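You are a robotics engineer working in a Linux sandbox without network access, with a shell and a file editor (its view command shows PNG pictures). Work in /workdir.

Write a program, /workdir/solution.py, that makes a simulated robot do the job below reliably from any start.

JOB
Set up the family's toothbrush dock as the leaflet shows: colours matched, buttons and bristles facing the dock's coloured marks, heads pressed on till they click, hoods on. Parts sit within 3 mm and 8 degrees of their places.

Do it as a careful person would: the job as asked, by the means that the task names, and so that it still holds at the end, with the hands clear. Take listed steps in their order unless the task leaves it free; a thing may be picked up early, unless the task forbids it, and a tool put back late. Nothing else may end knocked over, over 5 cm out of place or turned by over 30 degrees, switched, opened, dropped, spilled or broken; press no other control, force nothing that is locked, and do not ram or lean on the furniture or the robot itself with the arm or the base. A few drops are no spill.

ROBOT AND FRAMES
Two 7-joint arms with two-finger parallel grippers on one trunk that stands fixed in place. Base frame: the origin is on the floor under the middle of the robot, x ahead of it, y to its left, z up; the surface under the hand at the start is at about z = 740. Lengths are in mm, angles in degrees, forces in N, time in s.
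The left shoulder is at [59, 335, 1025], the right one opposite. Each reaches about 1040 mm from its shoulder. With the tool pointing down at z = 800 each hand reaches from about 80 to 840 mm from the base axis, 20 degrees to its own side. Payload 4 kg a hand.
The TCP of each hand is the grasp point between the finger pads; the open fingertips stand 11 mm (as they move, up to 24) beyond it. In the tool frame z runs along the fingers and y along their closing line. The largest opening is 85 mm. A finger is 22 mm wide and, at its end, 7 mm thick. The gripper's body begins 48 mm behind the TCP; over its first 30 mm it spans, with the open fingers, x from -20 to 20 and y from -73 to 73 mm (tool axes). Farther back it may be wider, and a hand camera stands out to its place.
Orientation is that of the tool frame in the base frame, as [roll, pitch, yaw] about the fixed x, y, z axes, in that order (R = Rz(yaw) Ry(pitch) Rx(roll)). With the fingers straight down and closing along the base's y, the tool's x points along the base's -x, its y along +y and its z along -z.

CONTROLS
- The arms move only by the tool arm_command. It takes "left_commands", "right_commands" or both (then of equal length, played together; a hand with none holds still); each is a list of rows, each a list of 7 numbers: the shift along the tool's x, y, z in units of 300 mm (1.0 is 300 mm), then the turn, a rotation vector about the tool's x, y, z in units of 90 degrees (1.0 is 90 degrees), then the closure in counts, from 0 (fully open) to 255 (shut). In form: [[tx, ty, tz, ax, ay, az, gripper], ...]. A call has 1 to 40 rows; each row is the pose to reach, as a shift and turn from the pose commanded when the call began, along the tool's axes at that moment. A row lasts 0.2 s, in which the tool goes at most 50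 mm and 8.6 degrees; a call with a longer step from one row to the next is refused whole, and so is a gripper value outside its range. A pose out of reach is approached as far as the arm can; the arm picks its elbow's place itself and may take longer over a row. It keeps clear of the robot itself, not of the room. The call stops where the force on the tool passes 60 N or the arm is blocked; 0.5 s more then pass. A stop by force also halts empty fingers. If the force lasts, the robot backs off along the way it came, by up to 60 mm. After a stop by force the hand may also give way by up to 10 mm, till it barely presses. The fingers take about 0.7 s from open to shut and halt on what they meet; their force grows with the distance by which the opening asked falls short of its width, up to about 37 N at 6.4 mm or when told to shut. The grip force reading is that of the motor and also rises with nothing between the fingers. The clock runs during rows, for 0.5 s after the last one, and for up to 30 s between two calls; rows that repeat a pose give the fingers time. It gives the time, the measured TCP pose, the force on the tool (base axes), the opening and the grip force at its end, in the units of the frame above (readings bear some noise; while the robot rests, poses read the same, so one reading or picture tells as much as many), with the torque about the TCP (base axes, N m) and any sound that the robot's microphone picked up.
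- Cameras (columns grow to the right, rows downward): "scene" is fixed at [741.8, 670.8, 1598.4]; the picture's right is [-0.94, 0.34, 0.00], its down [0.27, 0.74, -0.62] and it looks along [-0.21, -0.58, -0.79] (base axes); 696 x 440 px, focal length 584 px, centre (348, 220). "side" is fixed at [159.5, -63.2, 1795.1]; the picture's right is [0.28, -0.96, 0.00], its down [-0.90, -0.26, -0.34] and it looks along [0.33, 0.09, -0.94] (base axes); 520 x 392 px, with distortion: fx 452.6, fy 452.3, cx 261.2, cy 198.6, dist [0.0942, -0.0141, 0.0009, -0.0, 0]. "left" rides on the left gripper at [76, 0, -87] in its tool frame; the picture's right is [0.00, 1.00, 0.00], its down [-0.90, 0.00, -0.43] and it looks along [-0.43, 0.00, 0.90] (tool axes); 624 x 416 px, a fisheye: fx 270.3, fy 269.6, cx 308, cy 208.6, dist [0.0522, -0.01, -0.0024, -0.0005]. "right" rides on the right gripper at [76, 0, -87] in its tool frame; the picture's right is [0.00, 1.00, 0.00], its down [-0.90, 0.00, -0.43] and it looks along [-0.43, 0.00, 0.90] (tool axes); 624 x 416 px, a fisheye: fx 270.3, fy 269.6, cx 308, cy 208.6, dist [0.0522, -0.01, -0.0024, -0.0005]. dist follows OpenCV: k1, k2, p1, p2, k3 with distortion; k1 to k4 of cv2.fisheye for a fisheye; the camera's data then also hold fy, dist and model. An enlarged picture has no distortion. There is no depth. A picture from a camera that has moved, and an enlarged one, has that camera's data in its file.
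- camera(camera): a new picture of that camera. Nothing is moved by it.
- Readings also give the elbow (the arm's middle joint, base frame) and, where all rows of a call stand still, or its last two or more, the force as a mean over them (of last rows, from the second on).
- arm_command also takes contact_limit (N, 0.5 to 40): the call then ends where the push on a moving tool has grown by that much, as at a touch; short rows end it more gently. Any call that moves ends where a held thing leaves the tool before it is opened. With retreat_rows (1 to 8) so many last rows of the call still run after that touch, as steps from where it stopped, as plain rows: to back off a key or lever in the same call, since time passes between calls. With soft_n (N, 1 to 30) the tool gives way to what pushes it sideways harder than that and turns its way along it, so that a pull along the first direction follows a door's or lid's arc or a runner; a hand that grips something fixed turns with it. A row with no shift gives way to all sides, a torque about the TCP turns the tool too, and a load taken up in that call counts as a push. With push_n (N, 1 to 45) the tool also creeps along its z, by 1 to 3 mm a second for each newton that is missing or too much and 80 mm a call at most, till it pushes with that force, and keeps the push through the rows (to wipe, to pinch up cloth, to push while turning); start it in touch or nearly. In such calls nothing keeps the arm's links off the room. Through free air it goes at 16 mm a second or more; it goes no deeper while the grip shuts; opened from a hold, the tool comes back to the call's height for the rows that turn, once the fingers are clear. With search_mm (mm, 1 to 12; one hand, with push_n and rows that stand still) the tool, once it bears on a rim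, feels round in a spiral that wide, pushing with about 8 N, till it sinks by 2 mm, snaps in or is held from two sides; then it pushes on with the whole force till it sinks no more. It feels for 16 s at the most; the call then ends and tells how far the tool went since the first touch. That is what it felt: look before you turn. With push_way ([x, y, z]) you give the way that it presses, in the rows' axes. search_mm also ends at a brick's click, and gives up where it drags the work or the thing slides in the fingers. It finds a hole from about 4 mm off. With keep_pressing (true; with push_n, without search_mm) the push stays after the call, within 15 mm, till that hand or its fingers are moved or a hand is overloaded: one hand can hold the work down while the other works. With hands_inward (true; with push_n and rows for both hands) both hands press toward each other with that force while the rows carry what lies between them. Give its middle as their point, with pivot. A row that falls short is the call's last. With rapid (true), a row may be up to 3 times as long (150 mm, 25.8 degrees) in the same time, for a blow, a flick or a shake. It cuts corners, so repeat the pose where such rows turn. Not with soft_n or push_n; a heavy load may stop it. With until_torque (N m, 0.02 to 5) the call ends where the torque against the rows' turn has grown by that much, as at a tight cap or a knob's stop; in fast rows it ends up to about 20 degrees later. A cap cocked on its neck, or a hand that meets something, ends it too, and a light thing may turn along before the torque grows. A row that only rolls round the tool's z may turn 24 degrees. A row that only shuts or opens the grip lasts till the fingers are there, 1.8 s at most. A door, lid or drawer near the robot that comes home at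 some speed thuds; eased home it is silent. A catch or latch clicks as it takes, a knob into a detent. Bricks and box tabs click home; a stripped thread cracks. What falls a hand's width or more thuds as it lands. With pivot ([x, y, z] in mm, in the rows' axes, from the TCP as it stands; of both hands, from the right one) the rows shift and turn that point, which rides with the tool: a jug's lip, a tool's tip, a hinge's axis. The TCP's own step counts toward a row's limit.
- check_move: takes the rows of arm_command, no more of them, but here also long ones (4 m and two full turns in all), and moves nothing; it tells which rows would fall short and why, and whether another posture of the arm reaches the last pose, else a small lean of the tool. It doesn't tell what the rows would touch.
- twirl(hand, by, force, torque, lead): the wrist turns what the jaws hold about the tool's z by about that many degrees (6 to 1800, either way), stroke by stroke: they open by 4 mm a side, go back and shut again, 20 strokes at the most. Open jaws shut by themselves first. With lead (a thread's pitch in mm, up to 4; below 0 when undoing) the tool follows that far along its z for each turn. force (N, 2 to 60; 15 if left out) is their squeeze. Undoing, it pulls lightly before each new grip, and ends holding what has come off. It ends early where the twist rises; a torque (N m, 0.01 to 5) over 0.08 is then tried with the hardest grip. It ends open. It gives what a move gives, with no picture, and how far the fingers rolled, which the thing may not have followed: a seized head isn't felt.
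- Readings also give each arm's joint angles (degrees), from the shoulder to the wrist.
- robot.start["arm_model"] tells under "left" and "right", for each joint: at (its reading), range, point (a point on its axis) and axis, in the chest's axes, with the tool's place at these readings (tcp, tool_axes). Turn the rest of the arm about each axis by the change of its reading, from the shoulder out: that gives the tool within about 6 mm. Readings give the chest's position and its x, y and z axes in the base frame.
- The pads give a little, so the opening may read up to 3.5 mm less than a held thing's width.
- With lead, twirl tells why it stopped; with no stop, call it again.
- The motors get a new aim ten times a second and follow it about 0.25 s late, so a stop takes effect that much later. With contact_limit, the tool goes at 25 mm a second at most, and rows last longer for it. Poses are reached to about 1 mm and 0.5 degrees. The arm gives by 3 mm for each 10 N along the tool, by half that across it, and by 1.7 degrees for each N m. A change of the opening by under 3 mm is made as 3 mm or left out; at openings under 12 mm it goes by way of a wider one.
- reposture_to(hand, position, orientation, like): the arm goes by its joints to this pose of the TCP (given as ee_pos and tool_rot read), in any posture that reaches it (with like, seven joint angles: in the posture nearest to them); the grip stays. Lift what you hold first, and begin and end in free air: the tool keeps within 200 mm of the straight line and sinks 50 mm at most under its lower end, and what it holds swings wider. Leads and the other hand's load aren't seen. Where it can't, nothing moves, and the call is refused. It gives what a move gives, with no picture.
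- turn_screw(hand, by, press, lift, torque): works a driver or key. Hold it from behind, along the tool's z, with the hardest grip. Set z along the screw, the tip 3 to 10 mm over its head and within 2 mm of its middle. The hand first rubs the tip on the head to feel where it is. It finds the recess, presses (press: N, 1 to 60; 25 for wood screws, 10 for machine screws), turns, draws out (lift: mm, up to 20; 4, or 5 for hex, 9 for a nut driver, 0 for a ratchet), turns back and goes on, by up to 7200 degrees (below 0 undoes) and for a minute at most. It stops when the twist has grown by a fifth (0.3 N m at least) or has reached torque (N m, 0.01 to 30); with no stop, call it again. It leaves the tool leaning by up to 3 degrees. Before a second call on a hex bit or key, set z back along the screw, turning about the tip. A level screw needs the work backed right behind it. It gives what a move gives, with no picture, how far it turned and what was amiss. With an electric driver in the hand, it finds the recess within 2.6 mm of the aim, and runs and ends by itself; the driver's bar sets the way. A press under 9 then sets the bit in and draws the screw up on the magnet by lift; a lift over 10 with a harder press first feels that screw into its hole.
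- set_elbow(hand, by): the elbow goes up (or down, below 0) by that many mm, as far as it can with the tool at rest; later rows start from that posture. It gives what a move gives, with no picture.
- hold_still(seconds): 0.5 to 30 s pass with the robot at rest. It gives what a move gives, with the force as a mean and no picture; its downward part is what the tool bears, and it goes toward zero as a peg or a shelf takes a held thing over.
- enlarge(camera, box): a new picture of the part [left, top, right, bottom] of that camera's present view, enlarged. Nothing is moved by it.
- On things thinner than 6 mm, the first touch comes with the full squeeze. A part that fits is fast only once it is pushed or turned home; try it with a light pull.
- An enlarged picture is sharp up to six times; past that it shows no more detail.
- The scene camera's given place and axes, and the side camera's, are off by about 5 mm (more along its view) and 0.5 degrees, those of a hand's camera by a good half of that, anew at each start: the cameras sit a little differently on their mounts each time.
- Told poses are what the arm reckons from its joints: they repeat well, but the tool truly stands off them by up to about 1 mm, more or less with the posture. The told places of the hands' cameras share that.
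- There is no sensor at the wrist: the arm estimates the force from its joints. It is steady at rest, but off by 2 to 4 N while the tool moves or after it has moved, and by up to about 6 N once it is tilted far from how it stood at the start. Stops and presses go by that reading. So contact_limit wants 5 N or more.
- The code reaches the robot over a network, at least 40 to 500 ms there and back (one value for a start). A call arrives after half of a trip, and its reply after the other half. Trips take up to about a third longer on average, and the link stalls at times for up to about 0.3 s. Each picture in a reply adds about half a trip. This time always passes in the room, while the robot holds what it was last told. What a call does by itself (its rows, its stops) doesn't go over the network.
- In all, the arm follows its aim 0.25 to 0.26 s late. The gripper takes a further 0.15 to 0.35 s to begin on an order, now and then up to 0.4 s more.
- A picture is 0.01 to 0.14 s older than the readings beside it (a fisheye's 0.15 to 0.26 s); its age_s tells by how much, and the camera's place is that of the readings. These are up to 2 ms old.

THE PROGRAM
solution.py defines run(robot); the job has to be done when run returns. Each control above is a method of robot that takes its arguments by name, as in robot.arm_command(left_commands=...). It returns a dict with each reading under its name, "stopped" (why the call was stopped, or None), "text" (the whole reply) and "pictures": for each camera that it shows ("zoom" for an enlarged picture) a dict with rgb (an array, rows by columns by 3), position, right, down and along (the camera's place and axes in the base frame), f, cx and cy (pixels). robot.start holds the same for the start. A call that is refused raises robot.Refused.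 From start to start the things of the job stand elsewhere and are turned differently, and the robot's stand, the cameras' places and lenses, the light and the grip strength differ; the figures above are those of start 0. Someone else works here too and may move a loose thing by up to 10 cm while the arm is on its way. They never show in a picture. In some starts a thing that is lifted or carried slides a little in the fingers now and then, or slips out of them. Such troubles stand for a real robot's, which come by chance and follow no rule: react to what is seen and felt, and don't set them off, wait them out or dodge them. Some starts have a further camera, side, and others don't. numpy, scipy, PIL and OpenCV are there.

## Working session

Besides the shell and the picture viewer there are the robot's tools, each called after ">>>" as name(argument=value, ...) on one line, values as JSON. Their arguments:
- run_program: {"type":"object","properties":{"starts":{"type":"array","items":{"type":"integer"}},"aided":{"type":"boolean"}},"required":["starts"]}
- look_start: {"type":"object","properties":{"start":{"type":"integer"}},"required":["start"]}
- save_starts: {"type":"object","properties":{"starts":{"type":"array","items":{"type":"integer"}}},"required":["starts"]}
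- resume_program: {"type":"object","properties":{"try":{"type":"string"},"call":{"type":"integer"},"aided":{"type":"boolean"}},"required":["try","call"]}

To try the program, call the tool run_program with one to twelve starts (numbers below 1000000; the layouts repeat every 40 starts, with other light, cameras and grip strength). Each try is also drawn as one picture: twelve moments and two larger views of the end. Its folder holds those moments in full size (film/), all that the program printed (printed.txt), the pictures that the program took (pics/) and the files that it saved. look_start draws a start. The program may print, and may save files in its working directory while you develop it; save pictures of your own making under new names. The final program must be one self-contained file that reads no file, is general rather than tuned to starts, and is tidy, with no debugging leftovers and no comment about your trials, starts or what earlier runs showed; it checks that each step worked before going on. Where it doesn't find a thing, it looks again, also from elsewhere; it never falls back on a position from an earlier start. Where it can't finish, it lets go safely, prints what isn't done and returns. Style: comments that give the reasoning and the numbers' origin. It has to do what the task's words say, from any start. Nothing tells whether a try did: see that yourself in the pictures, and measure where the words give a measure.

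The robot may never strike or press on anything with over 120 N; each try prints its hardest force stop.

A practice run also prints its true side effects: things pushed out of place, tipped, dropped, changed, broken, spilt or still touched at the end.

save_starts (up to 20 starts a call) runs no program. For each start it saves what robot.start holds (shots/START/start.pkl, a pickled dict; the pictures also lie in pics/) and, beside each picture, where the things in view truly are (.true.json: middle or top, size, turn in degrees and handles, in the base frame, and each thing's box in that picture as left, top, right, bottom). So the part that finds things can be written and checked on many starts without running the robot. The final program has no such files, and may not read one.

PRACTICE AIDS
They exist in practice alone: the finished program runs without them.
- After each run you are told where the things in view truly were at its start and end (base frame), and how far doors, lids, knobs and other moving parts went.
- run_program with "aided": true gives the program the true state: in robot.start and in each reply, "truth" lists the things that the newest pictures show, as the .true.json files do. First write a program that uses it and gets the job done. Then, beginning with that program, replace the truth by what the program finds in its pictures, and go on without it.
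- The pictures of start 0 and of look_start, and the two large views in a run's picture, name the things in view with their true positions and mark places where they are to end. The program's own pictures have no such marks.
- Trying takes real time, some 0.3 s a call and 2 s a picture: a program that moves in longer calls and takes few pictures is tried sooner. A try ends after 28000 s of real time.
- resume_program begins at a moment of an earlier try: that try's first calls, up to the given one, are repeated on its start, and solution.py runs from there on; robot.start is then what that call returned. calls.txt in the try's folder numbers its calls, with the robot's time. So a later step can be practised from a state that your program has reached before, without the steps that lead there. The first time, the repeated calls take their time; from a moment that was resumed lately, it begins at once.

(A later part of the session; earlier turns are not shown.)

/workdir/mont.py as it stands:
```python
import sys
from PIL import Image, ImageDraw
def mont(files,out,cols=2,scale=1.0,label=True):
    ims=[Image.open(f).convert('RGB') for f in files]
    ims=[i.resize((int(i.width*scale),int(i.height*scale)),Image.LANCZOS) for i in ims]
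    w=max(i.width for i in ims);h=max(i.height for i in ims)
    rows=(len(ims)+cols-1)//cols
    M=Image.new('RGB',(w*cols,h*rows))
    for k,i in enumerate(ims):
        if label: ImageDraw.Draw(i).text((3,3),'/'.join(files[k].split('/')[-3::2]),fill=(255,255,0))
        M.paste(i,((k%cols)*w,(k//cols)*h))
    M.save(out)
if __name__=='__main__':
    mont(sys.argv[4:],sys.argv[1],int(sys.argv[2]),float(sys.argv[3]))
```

View /tmp/a.png

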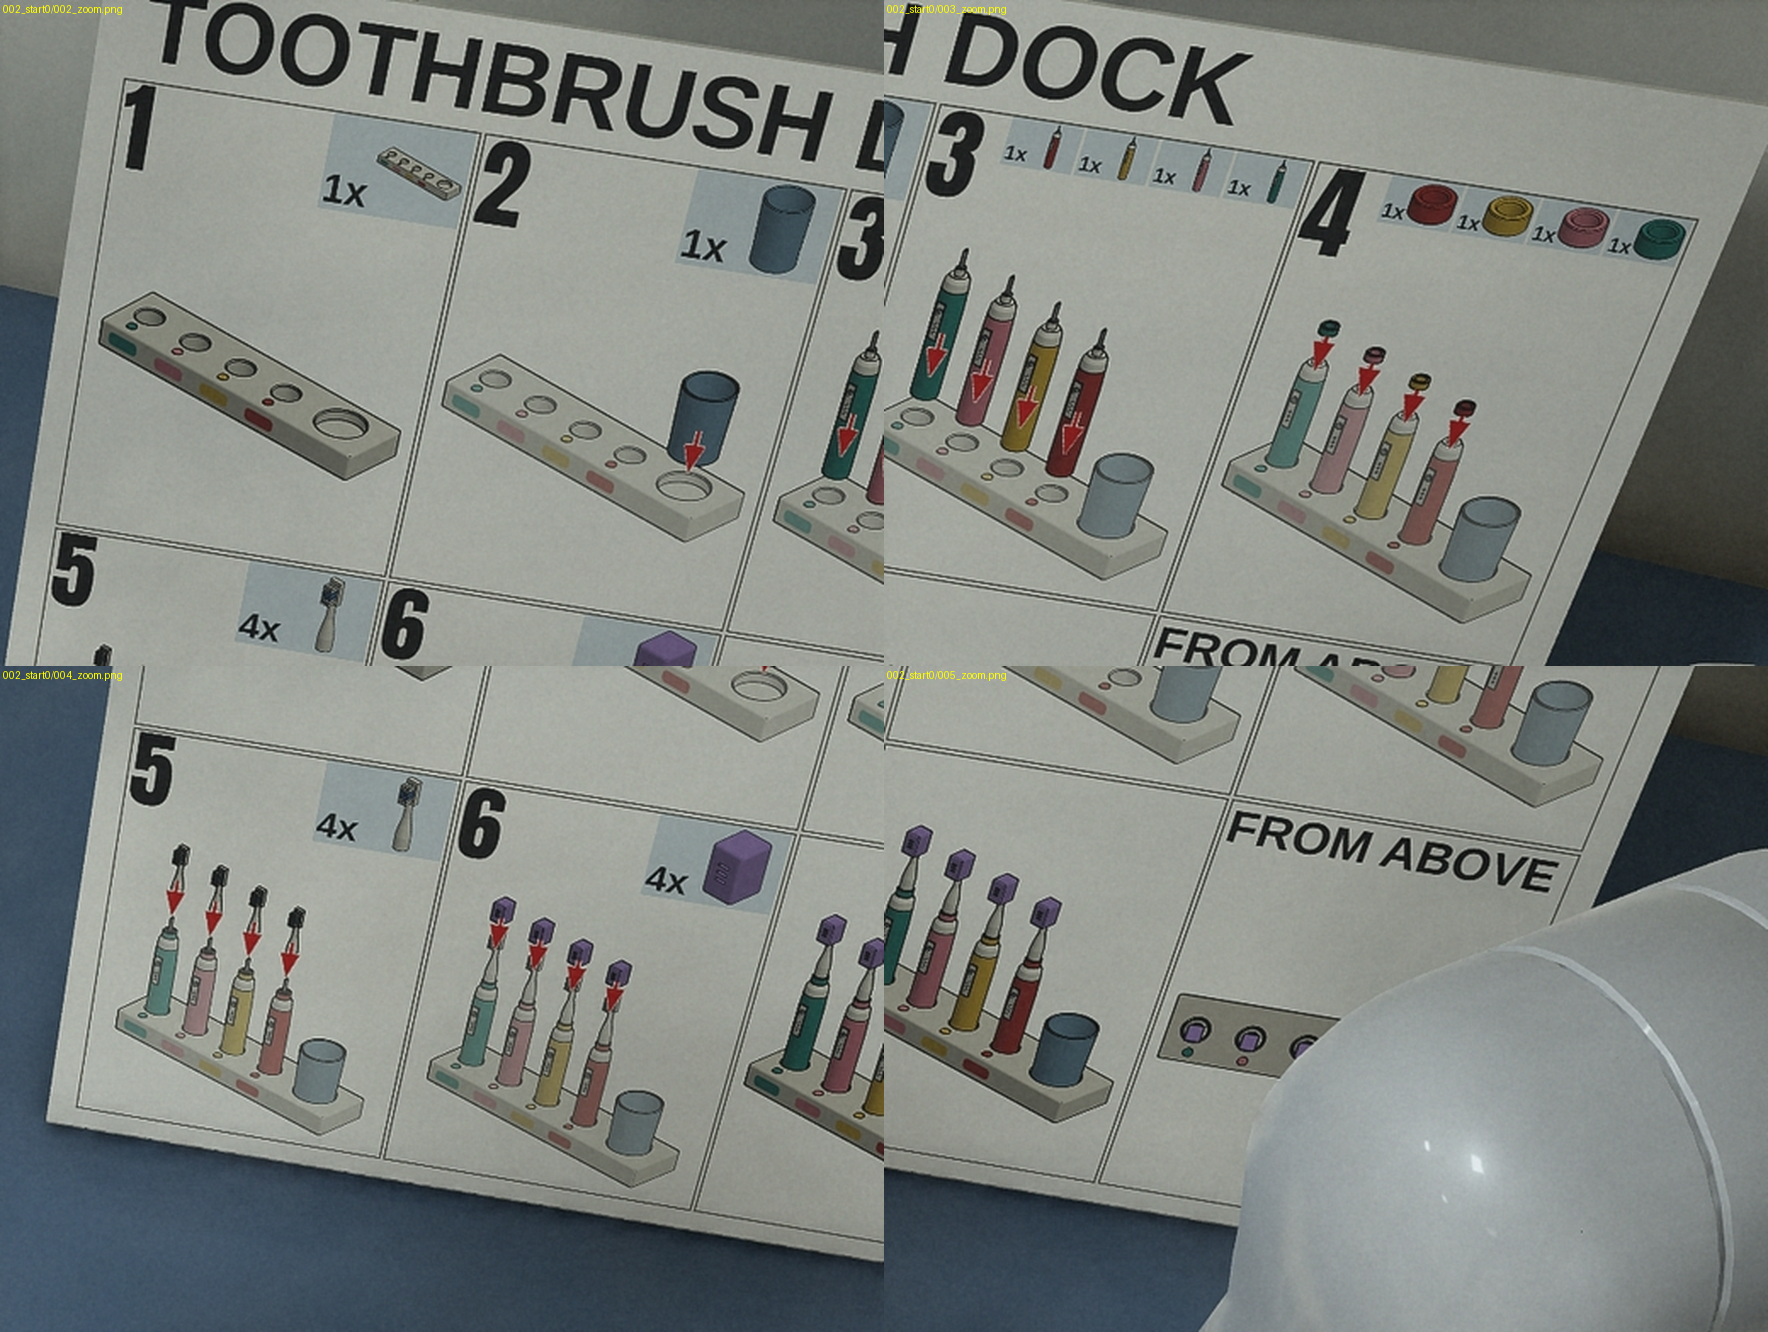

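View /tmp/b.png

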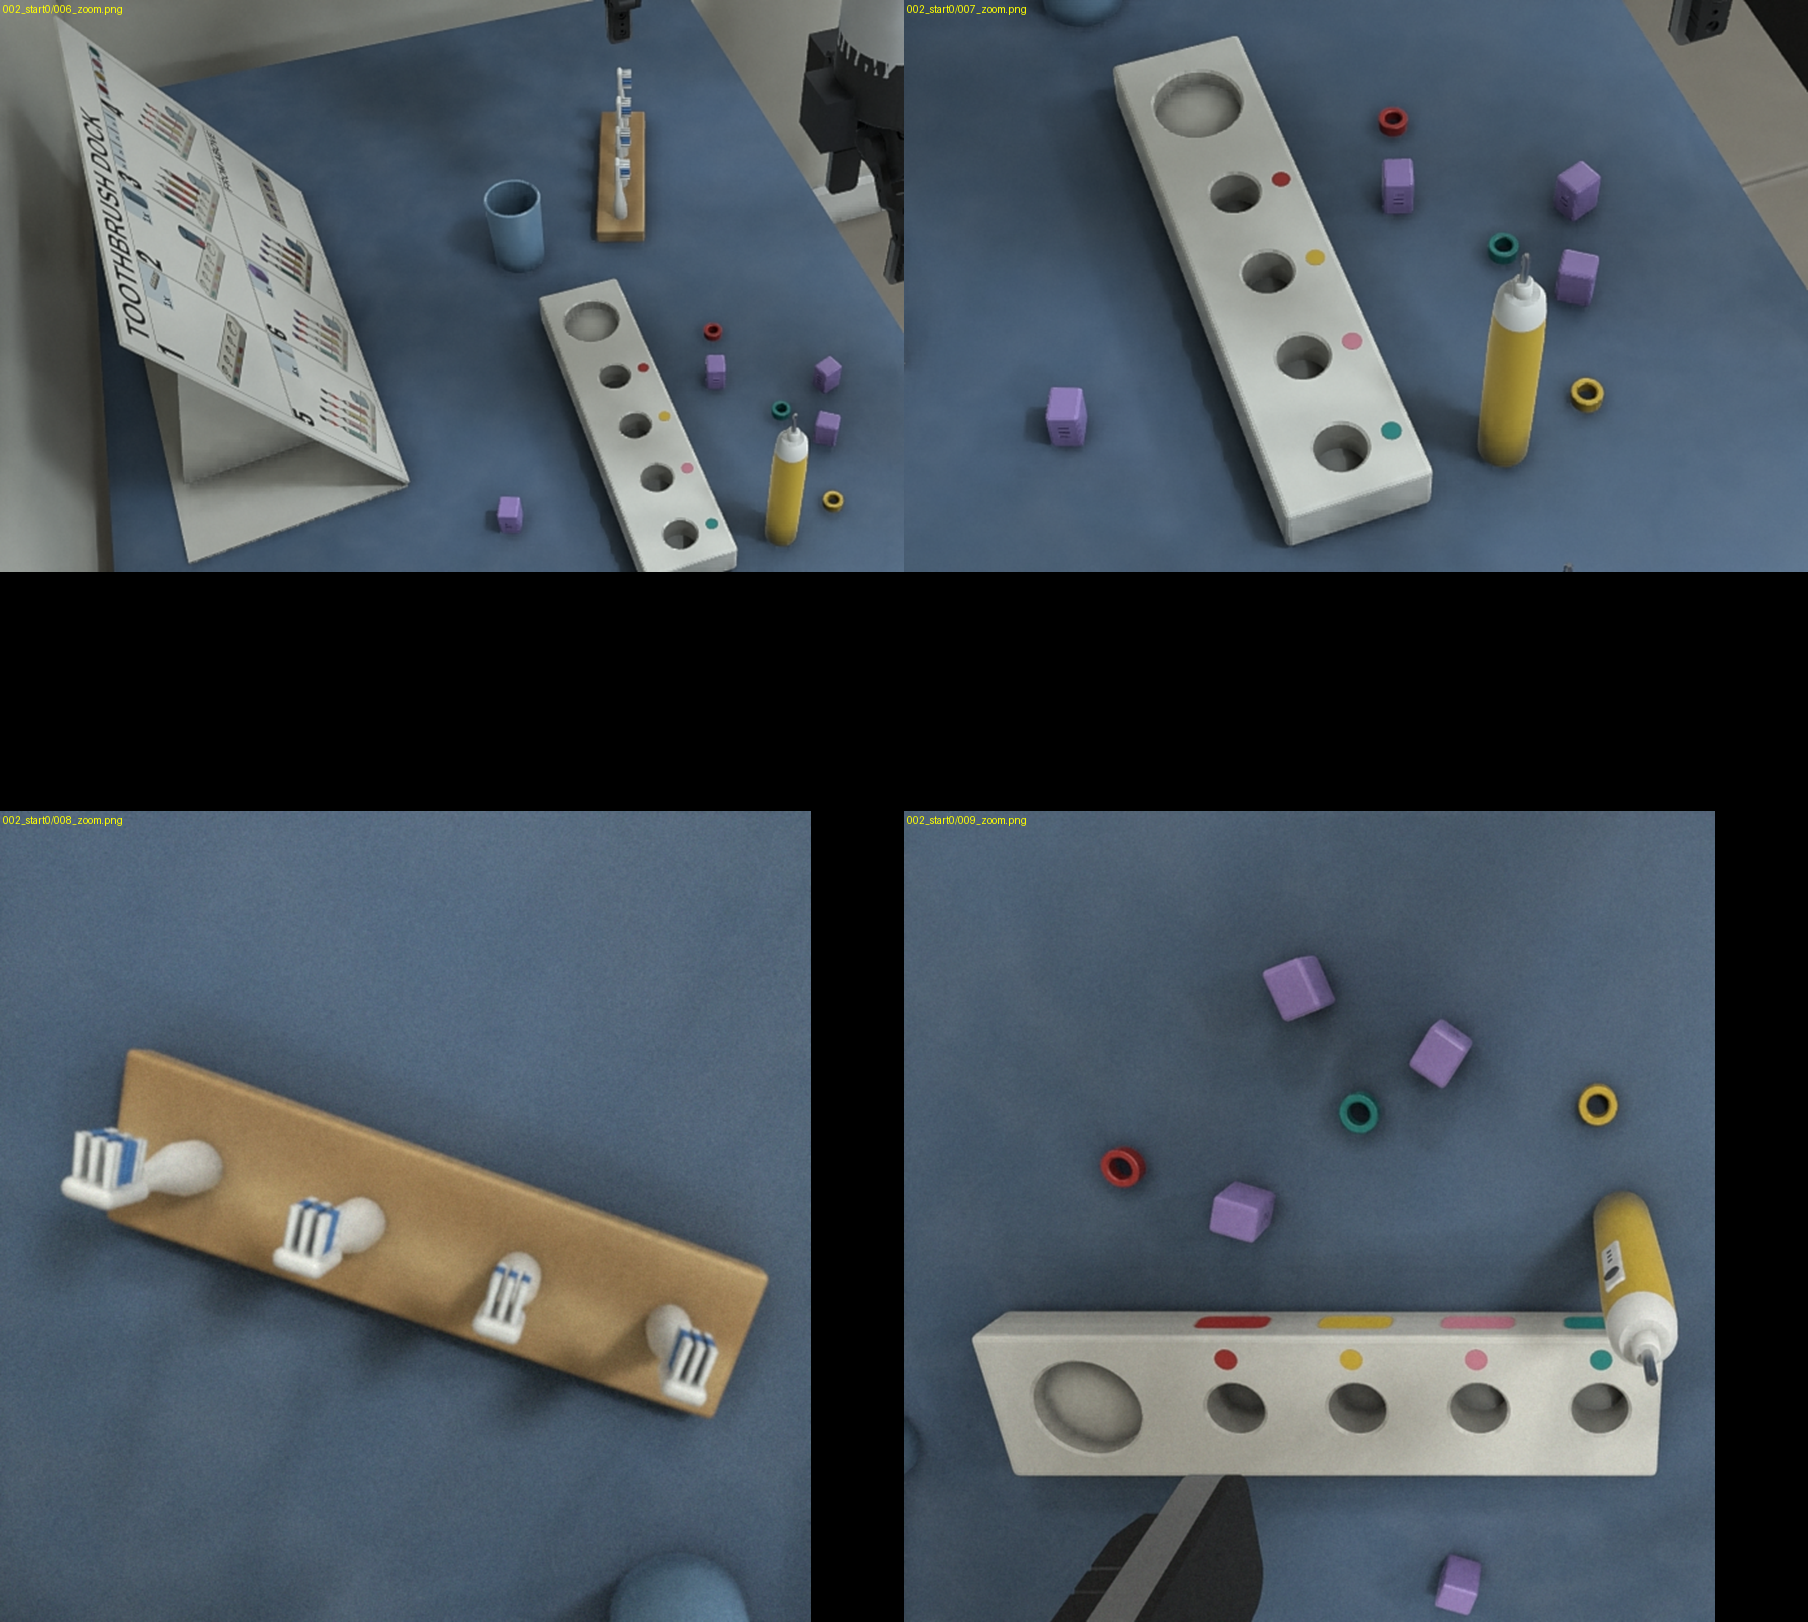

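```bash
cd /workdir; python3 mont.py /tmp/a.png 3 0.9 shots/{1,2,3,4,5,6,7,8,9}/pics/000_scene.png;  python3 mont.py /tmp/b.png 3 0.9 shots/{10,11,12,13,14,15,16,17,18}/pics/000_scene.png
python3 - <<'EOF'
import json,glob,pickle
for s in range(20):
    T={}
    for f in glob.glob(f'shots/{s}/pics/*.true.json'):
        for t in json.load(open(f))['things']:
            T[(t['name'],tuple(t['centre']))]=t
    st=pickle.load(open(f'shots/{s}/start.pkl','rb'))
    print('---',s,list(st['pictures']),st['left_ee_pos'],st['right_ee_pos'],st['chest position'], st['pictures']['scene']['position'])
    print('; '.join(f"{k[0].replace('toothbrush ','').replace('collar ','').replace('bristle ','').replace('rinsing ','')} {[int(c) for c in t['centre']]} {int(t['yaw'])}" for k,t in sorted(T.items())))
EOF
```

```text
--- 0 ['scene', 'right', 'left', 'side'] [426.6, 172.0, 1062.7] [490.6, -233.5, 995.9] [-0.1, -0.0, 1024.8] [ 741.8  670.8 1598.4]
hood [376, 62, 754] -71; hood [403, 120, 754] 55; hood [474, 23, 754] 162; hood [697, 112, 754] 159; pink ring [431, 399, 744] 122; pink handle [473, 458, 825] -162; red ring [455, -33, 744] 20; red handle [528, 354, 825] -134; beaker [606, -204, 780] -8; teal ring [430, 80, 744] 89; teal handle [608, 408, 825] -39; dock [569, 56, 757] -90; head [474, -258, 793] -109; head [490, -211, 793] -109; yellow ring [426, 188, 744] 1; yellow handle [481, 201, 825] -47
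--- 1 ['scene', 'right', 'left', 'side'] [374.8, 30.9, 1035.7] [563.9, -436.6, 1003.6] [0.1, -0.2, 1024.8] [ 366.4   -5.2 1810.8]
hood [415, -155, 754] 63; hood [533, 117, 754] -8; hood [552, 6, 754] -96; hood [591, 73, 754] -60; pink ring [342, -101, 744] 64; pink handle [426, 325, 825] -136; red ring [529, -130, 744] -154; red handle [459, 260, 825] -80; beaker [465, -502, 780] -174; teal ring [467, 129, 744] -80; teal handle [684, 327, 825] -52; dock [636, -258, 757] 82; head [497, -324, 793] -98; head [504, -274, 793] -98; yellow ring [601, -2, 744] 16; yellow handle [683, 133, 825] -6
--- 2 ['scene', 'right', 'left', 'side'] [502.7, 205.7, 1043.9] [526.2, -136.3, 987.2] [0.0, 0.0, 1024.9] [ 306.5 -220.  1859.8]
hood [490, -449, 754] -67; hood [498, -43, 754] -49; hood [535, 126, 754] -39; hood [545, -469, 754] 154; pink ring [779, 119, 744] -23; pink handle [481, 346, 825] -126; red ring [508, 202, 744] -111; red handle [547, 273, 825] -101; beaker [636, -401, 780] -147; teal ring [533, -85, 744] -49; teal handle [691, 324, 825] -105; dock [631, -14, 757] -83; head [507, -238, 793] -80; head [516, -287, 793] -80; yellow ring [763, 69, 744] -87; yellow handle [759, 235, 825] -39
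--- 3 ['scene', 'right', 'left', 'side'] [512.9, 179.8, 1003.9] [500.7, -211.5, 1042.1] [0.0, 0.1, 1024.8] [ 797.5  709.8 1517.5]
hood [469, 113, 754] 159; hood [557, -158, 754] -77; hood [560, 74, 754] 15; hood [765, -71, 754] -66; pink ring [791, 119, 744] -172; pink handle [478, 395, 825] -133; red ring [468, -20, 744] 121; red handle [530, 227, 825] -105; beaker [457, -244, 780] 151; teal ring [532, 11, 744] 104; teal handle [736, 235, 825] -99; dock [643, -19, 757] -90; head [578, -290, 793] -112; head [597, -244, 793] -112; yellow ring [572, 318, 744] 96; yellow handle [753, 297, 825] -70
--- 4 ['scene', 'right', 'left', 'side'] [486.2, 243.4, 1058.8] [533.0, -104.1, 1023.1] [0.2, 0.0, 1024.8] [ 229.5 -643.9 1482. ]
hood [522, 77, 754] 18; hood [601, -171, 754] 34; hood [655, -161, 754] -19; hood [693, -58, 754] 172; pink ring [405, 210, 744] -67; pink handle [635, 443, 825] -147; red ring [530, 141, 744] 39; red handle [570, 350, 825] -112; beaker [742, 115, 780] 44; teal ring [388, -77, 744] -152; teal handle [682, 335, 825] -91; dock [607, 118, 757] -89; head [506, -196, 793] -104; head [518, -148, 793] -104; yellow ring [475, -22, 744] 15; yellow handle [473, 267, 825] -43
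--- 5 ['scene', 'right', 'left', 'side'] [439.0, 320.7, 1051.1] [534.8, -96.5, 993.8] [-0.1, -0.1, 1024.8] [ 863.3  763.5 1484.5]
hood [439, 214, 754] 70; hood [448, 86, 754] 6; hood [510, -340, 754] -127; hood [519, 13, 754] 150; pink ring [752, 8, 744] -18; pink handle [421, 317, 825] -144; red ring [514, 361, 744] 88; red handle [610, 272, 825] -80; beaker [645, 6, 780] 144; teal ring [459, -65, 744] 118; teal handle [664, 423, 825] -44; dock [668, 136, 757] 10; head [543, -115, 793] -57; head [570, -157, 793] -57; yellow ring [493, 237, 744] 177; yellow handle [545, 267, 825] -60
--- 6 ['scene', 'right', 'left', 'side'] [555.0, 451.8, 989.6] [454.7, -66.1, 1083.5] [-0.1, 0.0, 1024.7] [ 222.5  756.3 1380.4]
hood [512, 207, 754] 37; hood [524, 155, 754] -127; hood [528, -15, 754] -113; hood [637, -255, 754] -28; pink ring [467, 286, 744] 162; pink handle [640, 525, 825] -156; red ring [696, 282, 744] -143; red handle [480, 371, 825] -138; beaker [638, -3, 780] 167; teal ring [654, 297, 744] 104; teal handle [760, 392, 825] -90; dock [881, 132, 757] -12; head [536, -157, 793] -93; head [539, -107, 793] -93; yellow ring [612, 449, 744] 93; yellow handle [647, 352, 825] -6
--- 7 ['scene', 'right', 'left', 'side'] [438.5, 136.3, 1042.8] [472.7, -267.8, 1057.2] [0.1, 0.1, 1024.7] [ 296.7 -821.9 1378.9]
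hood [567, 156, 754] 152; hood [589, -376, 754] -70; hood [680, 114, 754] -156; hood [780, -270, 754] -146; pink ring [692, 269, 744] 133; pink handle [606, 315, 825] -127; red ring [574, -198, 744] 26; red handle [516, 136, 825] -87; beaker [655, -57, 780] -161; teal ring [598, 52, 744] 134; teal handle [817, 194, 825] -40; dock [794, -66, 757] -106; head [653, -360, 793] -94; head [657, -310, 793] -94; yellow ring [729, 340, 744] 65; yellow handle [674, 164, 825] -70
--- 8 ['scene', 'right', 'left', 'side'] [445.3, 111.7, 1081.7] [465.8, -281.0, 1047.1] [0.0, 0.0, 1025.0] [ 736.3  632.8 1459.6]
hood [317, -200, 754] -89; hood [391, -31, 754] 70; hood [396, -286, 754] -22; hood [506, -53, 754] 108; pink ring [496, 58, 744] -43; pink handle [334, 310, 825] -110; red ring [463, -49, 744] 27; red handle [518, 250, 825] -126; beaker [538, -502, 780] 140; teal ring [622, 226, 744] -23; teal handle [657, 277, 825] -63; dock [624, -47, 757] -91; head [467, -198, 793] -88; head [469, -248, 793] -88; yellow ring [368, 360, 744] 67; yellow handle [632, 185, 825] -6
--- 9 ['scene', 'right', 'left', 'side'] [452.3, 82.1, 1078.8] [466.3, -279.3, 1086.7] [0.1, 0.0, 1024.9] [ 838.2  708.  1421.9]
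hood [390, -334, 754] -68; hood [430, -455, 754] -61; hood [523, -25, 754] -129; hood [549, -119, 754] -99; pink ring [460, -248, 744] 42; pink handle [424, 281, 825] -105; red ring [522, -65, 744] -173; red handle [483, 117, 825] -73; beaker [629, -416, 780] 26; teal ring [608, 101, 744] -18; teal handle [716, 202, 825] -47; dock [676, -58, 757] 90; head [535, -300, 793] -99; head [542, -251, 793] -99; yellow ring [632, 391, 744] 166; yellow handle [556, 176, 825] -48
--- 10 ['scene', 'right', 'left', 'side'] [547.2, 387.0, 1024.1] [449.1, -96.9, 1080.0] [0.1, -0.0, 1024.7] [ 982.6  568.2 1633.8]
hood [516, -324, 754] -59; hood [545, 24, 754] 165; hood [586, -56, 754] 51; hood [598, -95, 754] 81; pink ring [709, 19, 744] 155; pink handle [590, 511, 825] -110; red ring [468, 341, 744] -73; red handle [433, 290, 825] -109; beaker [716, -107, 780] -6; teal ring [658, -49, 744] 144; teal handle [761, 434, 825] -70; dock [678, 203, 757] 38; head [453, -51, 793] -73; head [468, -99, 793] -73; yellow ring [448, 498, 744] 71; yellow handle [694, 375, 825] -12
--- 11 ['scene', 'right', 'left', 'side'] [469.8, 273.2, 1047.0] [524.1, -143.0, 1029.4] [-0.0, 0.2, 1024.6] [ 398.9 1134.1 1574.3]
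hood [519, -3, 754] 31; hood [591, -13, 754] 140; hood [611, 214, 754] -35; hood [643, -18, 754] -40; pink ring [620, 316, 744] -47; pink handle [473, 442, 825] -149; red ring [496, 204, 744] -134; red handle [561, 378, 825] -65; beaker [488, -225, 780] 125; teal ring [538, 59, 744] 30; teal handle [671, 489, 825] -95; dock [742, 7, 757] 95; head [594, -157, 793] -80; head [603, -206, 793] -80; yellow ring [533, 297, 744] -69; yellow handle [786, 365, 825] -79
--- 12 ['scene', 'right', 'left', 'side'] [446.5, 109.6, 1082.8] [468.0, -276.1, 1045.7] [0.0, -0.0, 1024.8] [ 241.3  619.6 1443.3]
hood [407, -138, 754] 175; hood [447, -1, 754] -42; hood [524, 115, 754] -54; hood [633, 107, 754] 102; pink ring [493, 285, 744] 57; pink handle [603, 246, 825] -93; red ring [508, 21, 744] -27; red handle [643, 151, 825] -94; beaker [777, -36, 780] 178; teal ring [529, -35, 744] 45; teal handle [793, 166, 825] -37; dock [635, -98, 757] -81; head [428, -281, 793] -70; head [445, -328, 793] -70; yellow ring [531, -99, 744] -31; yellow handle [698, 132, 825] -18
--- 13 ['scene', 'right', 'left', 'side'] [485.5, 244.5, 996.6] [517.3, -165.2, 1024.1] [0.0, 0.1, 1024.8] [ 860.8 1015.5 1655.6]
hood [498, -35, 754] 156; hood [527, 5, 754] -173; hood [641, -106, 754] -70; hood [724, -124, 754] -103; pink ring [639, -65, 744] 8; pink handle [473, 328, 825] -124; red ring [563, 210, 744] 36; red handle [610, 339, 825] -87; beaker [723, -360, 780] -116; teal ring [410, 346, 744] 15; teal handle [740, 372, 825] -72; dock [781, 73, 757] 7; head [453, -242, 793] -102; head [463, -194, 793] -102; yellow ring [519, 190, 744] -34; yellow handle [725, 246, 825] -52
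--- 14 ['scene', 'right', 'left', 'side'] [455.5, 65.4, 1066.7] [469.4, -423.9, 1070.5] [0.0, 0.1, 1024.7] [-132.2 -862.7 1295.6]
hood [306, -396, 754] -15; hood [545, -171, 754] -47; hood [571, -453, 754] -147; hood [616, -214, 754] -164; pink ring [425, 2, 744] 103; pink handle [356, 246, 825] -158; red ring [416, -213, 744] 115; red handle [532, 119, 825] -87; beaker [551, -354, 780] 108; teal ring [383, 121, 744] 81; teal handle [664, 261, 825] -46; dock [647, -23, 757] 18; head [409, -352, 793] -101; head [419, -302, 793] -101; yellow ring [368, 13, 744] -78; yellow handle [674, 149, 825] -68
--- 15 ['scene', 'right', 'left', 'side'] [485.9, 461.8, 1055.2] [372.8, -47.9, 1065.1] [-0.2, -0.2, 1024.7] [ 178.1 -622.5 1373.7]
hood [378, 281, 754] 27; hood [392, -107, 754] -114; hood [488, 173, 754] -127; hood [523, 241, 754] 144; pink ring [355, 14, 744] 39; pink handle [427, 388, 825] -150; red ring [406, 206, 744] -148; red handle [432, 268, 825] -98; beaker [681, -111, 780] 47; teal ring [454, 66, 744] 110; teal handle [626, 489, 825] -50; dock [639, 136, 757] -94; head [542, -183, 793] -115; head [563, -137, 793] -115; yellow ring [553, 51, 744] -162; yellow handle [518, 331, 825] -7
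--- 16 ['scene', 'right', 'left', 'side'] [462.3, 423.7, 1061.8] [373.8, -42.5, 1055.1] [0.1, 0.0, 1024.7] [ 810.2  700.  1500.3]
hood [373, 169, 754] -98; hood [380, 363, 754] -94; hood [387, -343, 754] -86; hood [424, 42, 754] -155; pink ring [405, 87, 744] 72; pink handle [358, 457, 825] -139; red ring [575, 307, 744] -111; red handle [478, 428, 825] -106; beaker [642, 149, 780] 134; teal ring [389, 210, 744] -157; teal handle [678, 483, 825] -54; dock [540, 102, 757] -89; head [407, -115, 793] -116; head [428, -70, 793] -116; yellow ring [424, 172, 744] 82; yellow handle [535, 425, 825] -39
--- 17 ['scene', 'right', 'left', 'side'] [479.4, 404.1, 1044.9] [458.6, -31.4, 991.5] [0.1, 0.1, 1024.8] [ 119.8  798.9 1489.3]
hood [313, -175, 754] 100; hood [318, 106, 754] 63; hood [344, -128, 754] 5; hood [534, -168, 754] -80; pink ring [415, -20, 744] -118; pink handle [345, 450, 825] -120; red ring [492, 415, 744] 7; red handle [434, 347, 825] -69; beaker [551, -27, 780] -36; teal ring [593, 460, 744] -5; teal handle [687, 393, 825] -76; dock [523, 147, 757] 31; head [403, -111, 793] -79; head [412, -160, 793] -79; yellow ring [587, 312, 744] -73; yellow handle [585, 372, 825] -24
--- 18 ['scene', 'right', 'left', 'side'] [502.6, 206.5, 1019.0] [494.9, -225.2, 1019.2] [-0.0, -0.1, 1024.9] [ 151.2 1007.9 1710.1]
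hood [474, -119, 754] 45; hood [527, 161, 754] 124; hood [561, 62, 754] 64; hood [618, -192, 754] 28; pink ring [610, 324, 744] -178; pink handle [578, 401, 825] -139; red ring [545, 10, 744] -138; red handle [616, 245, 825] -135; beaker [708, -300, 780] 171; teal ring [485, 351, 744] 123; teal handle [631, 399, 825] -86; dock [704, 45, 757] 92; head [469, -187, 793] -77; head [481, -236, 793] -77; yellow ring [751, 468, 744] -13; yellow handle [680, 311, 825] -27
--- 19 ['scene', 'right', 'left', 'side'] [496.3, 220.6, 1020.9] [468.4, -276.4, 1039.0] [0.1, -0.0, 1024.6] [ 672.7 1115.1 1687.2]
hood [512, -127, 754] -142; hood [587, -319, 754] -14; hood [591, -248, 754] 162; hood [814, -232, 754] 144; pink ring [581, 30, 744] -19; pink handle [475, 313, 825] -155; red ring [474, 246, 744] -30; red handle [716, 161, 825] -67; beaker [667, -112, 780] -32; teal ring [636, -278, 744] -4; teal handle [676, 416, 825] -56; dock [805, 35, 757] -176; head [742, -265, 793] -104; head [753, -216, 793] -104; yellow ring [700, 290, 744] -79; yellow handle [591, 170, 825] -27
```

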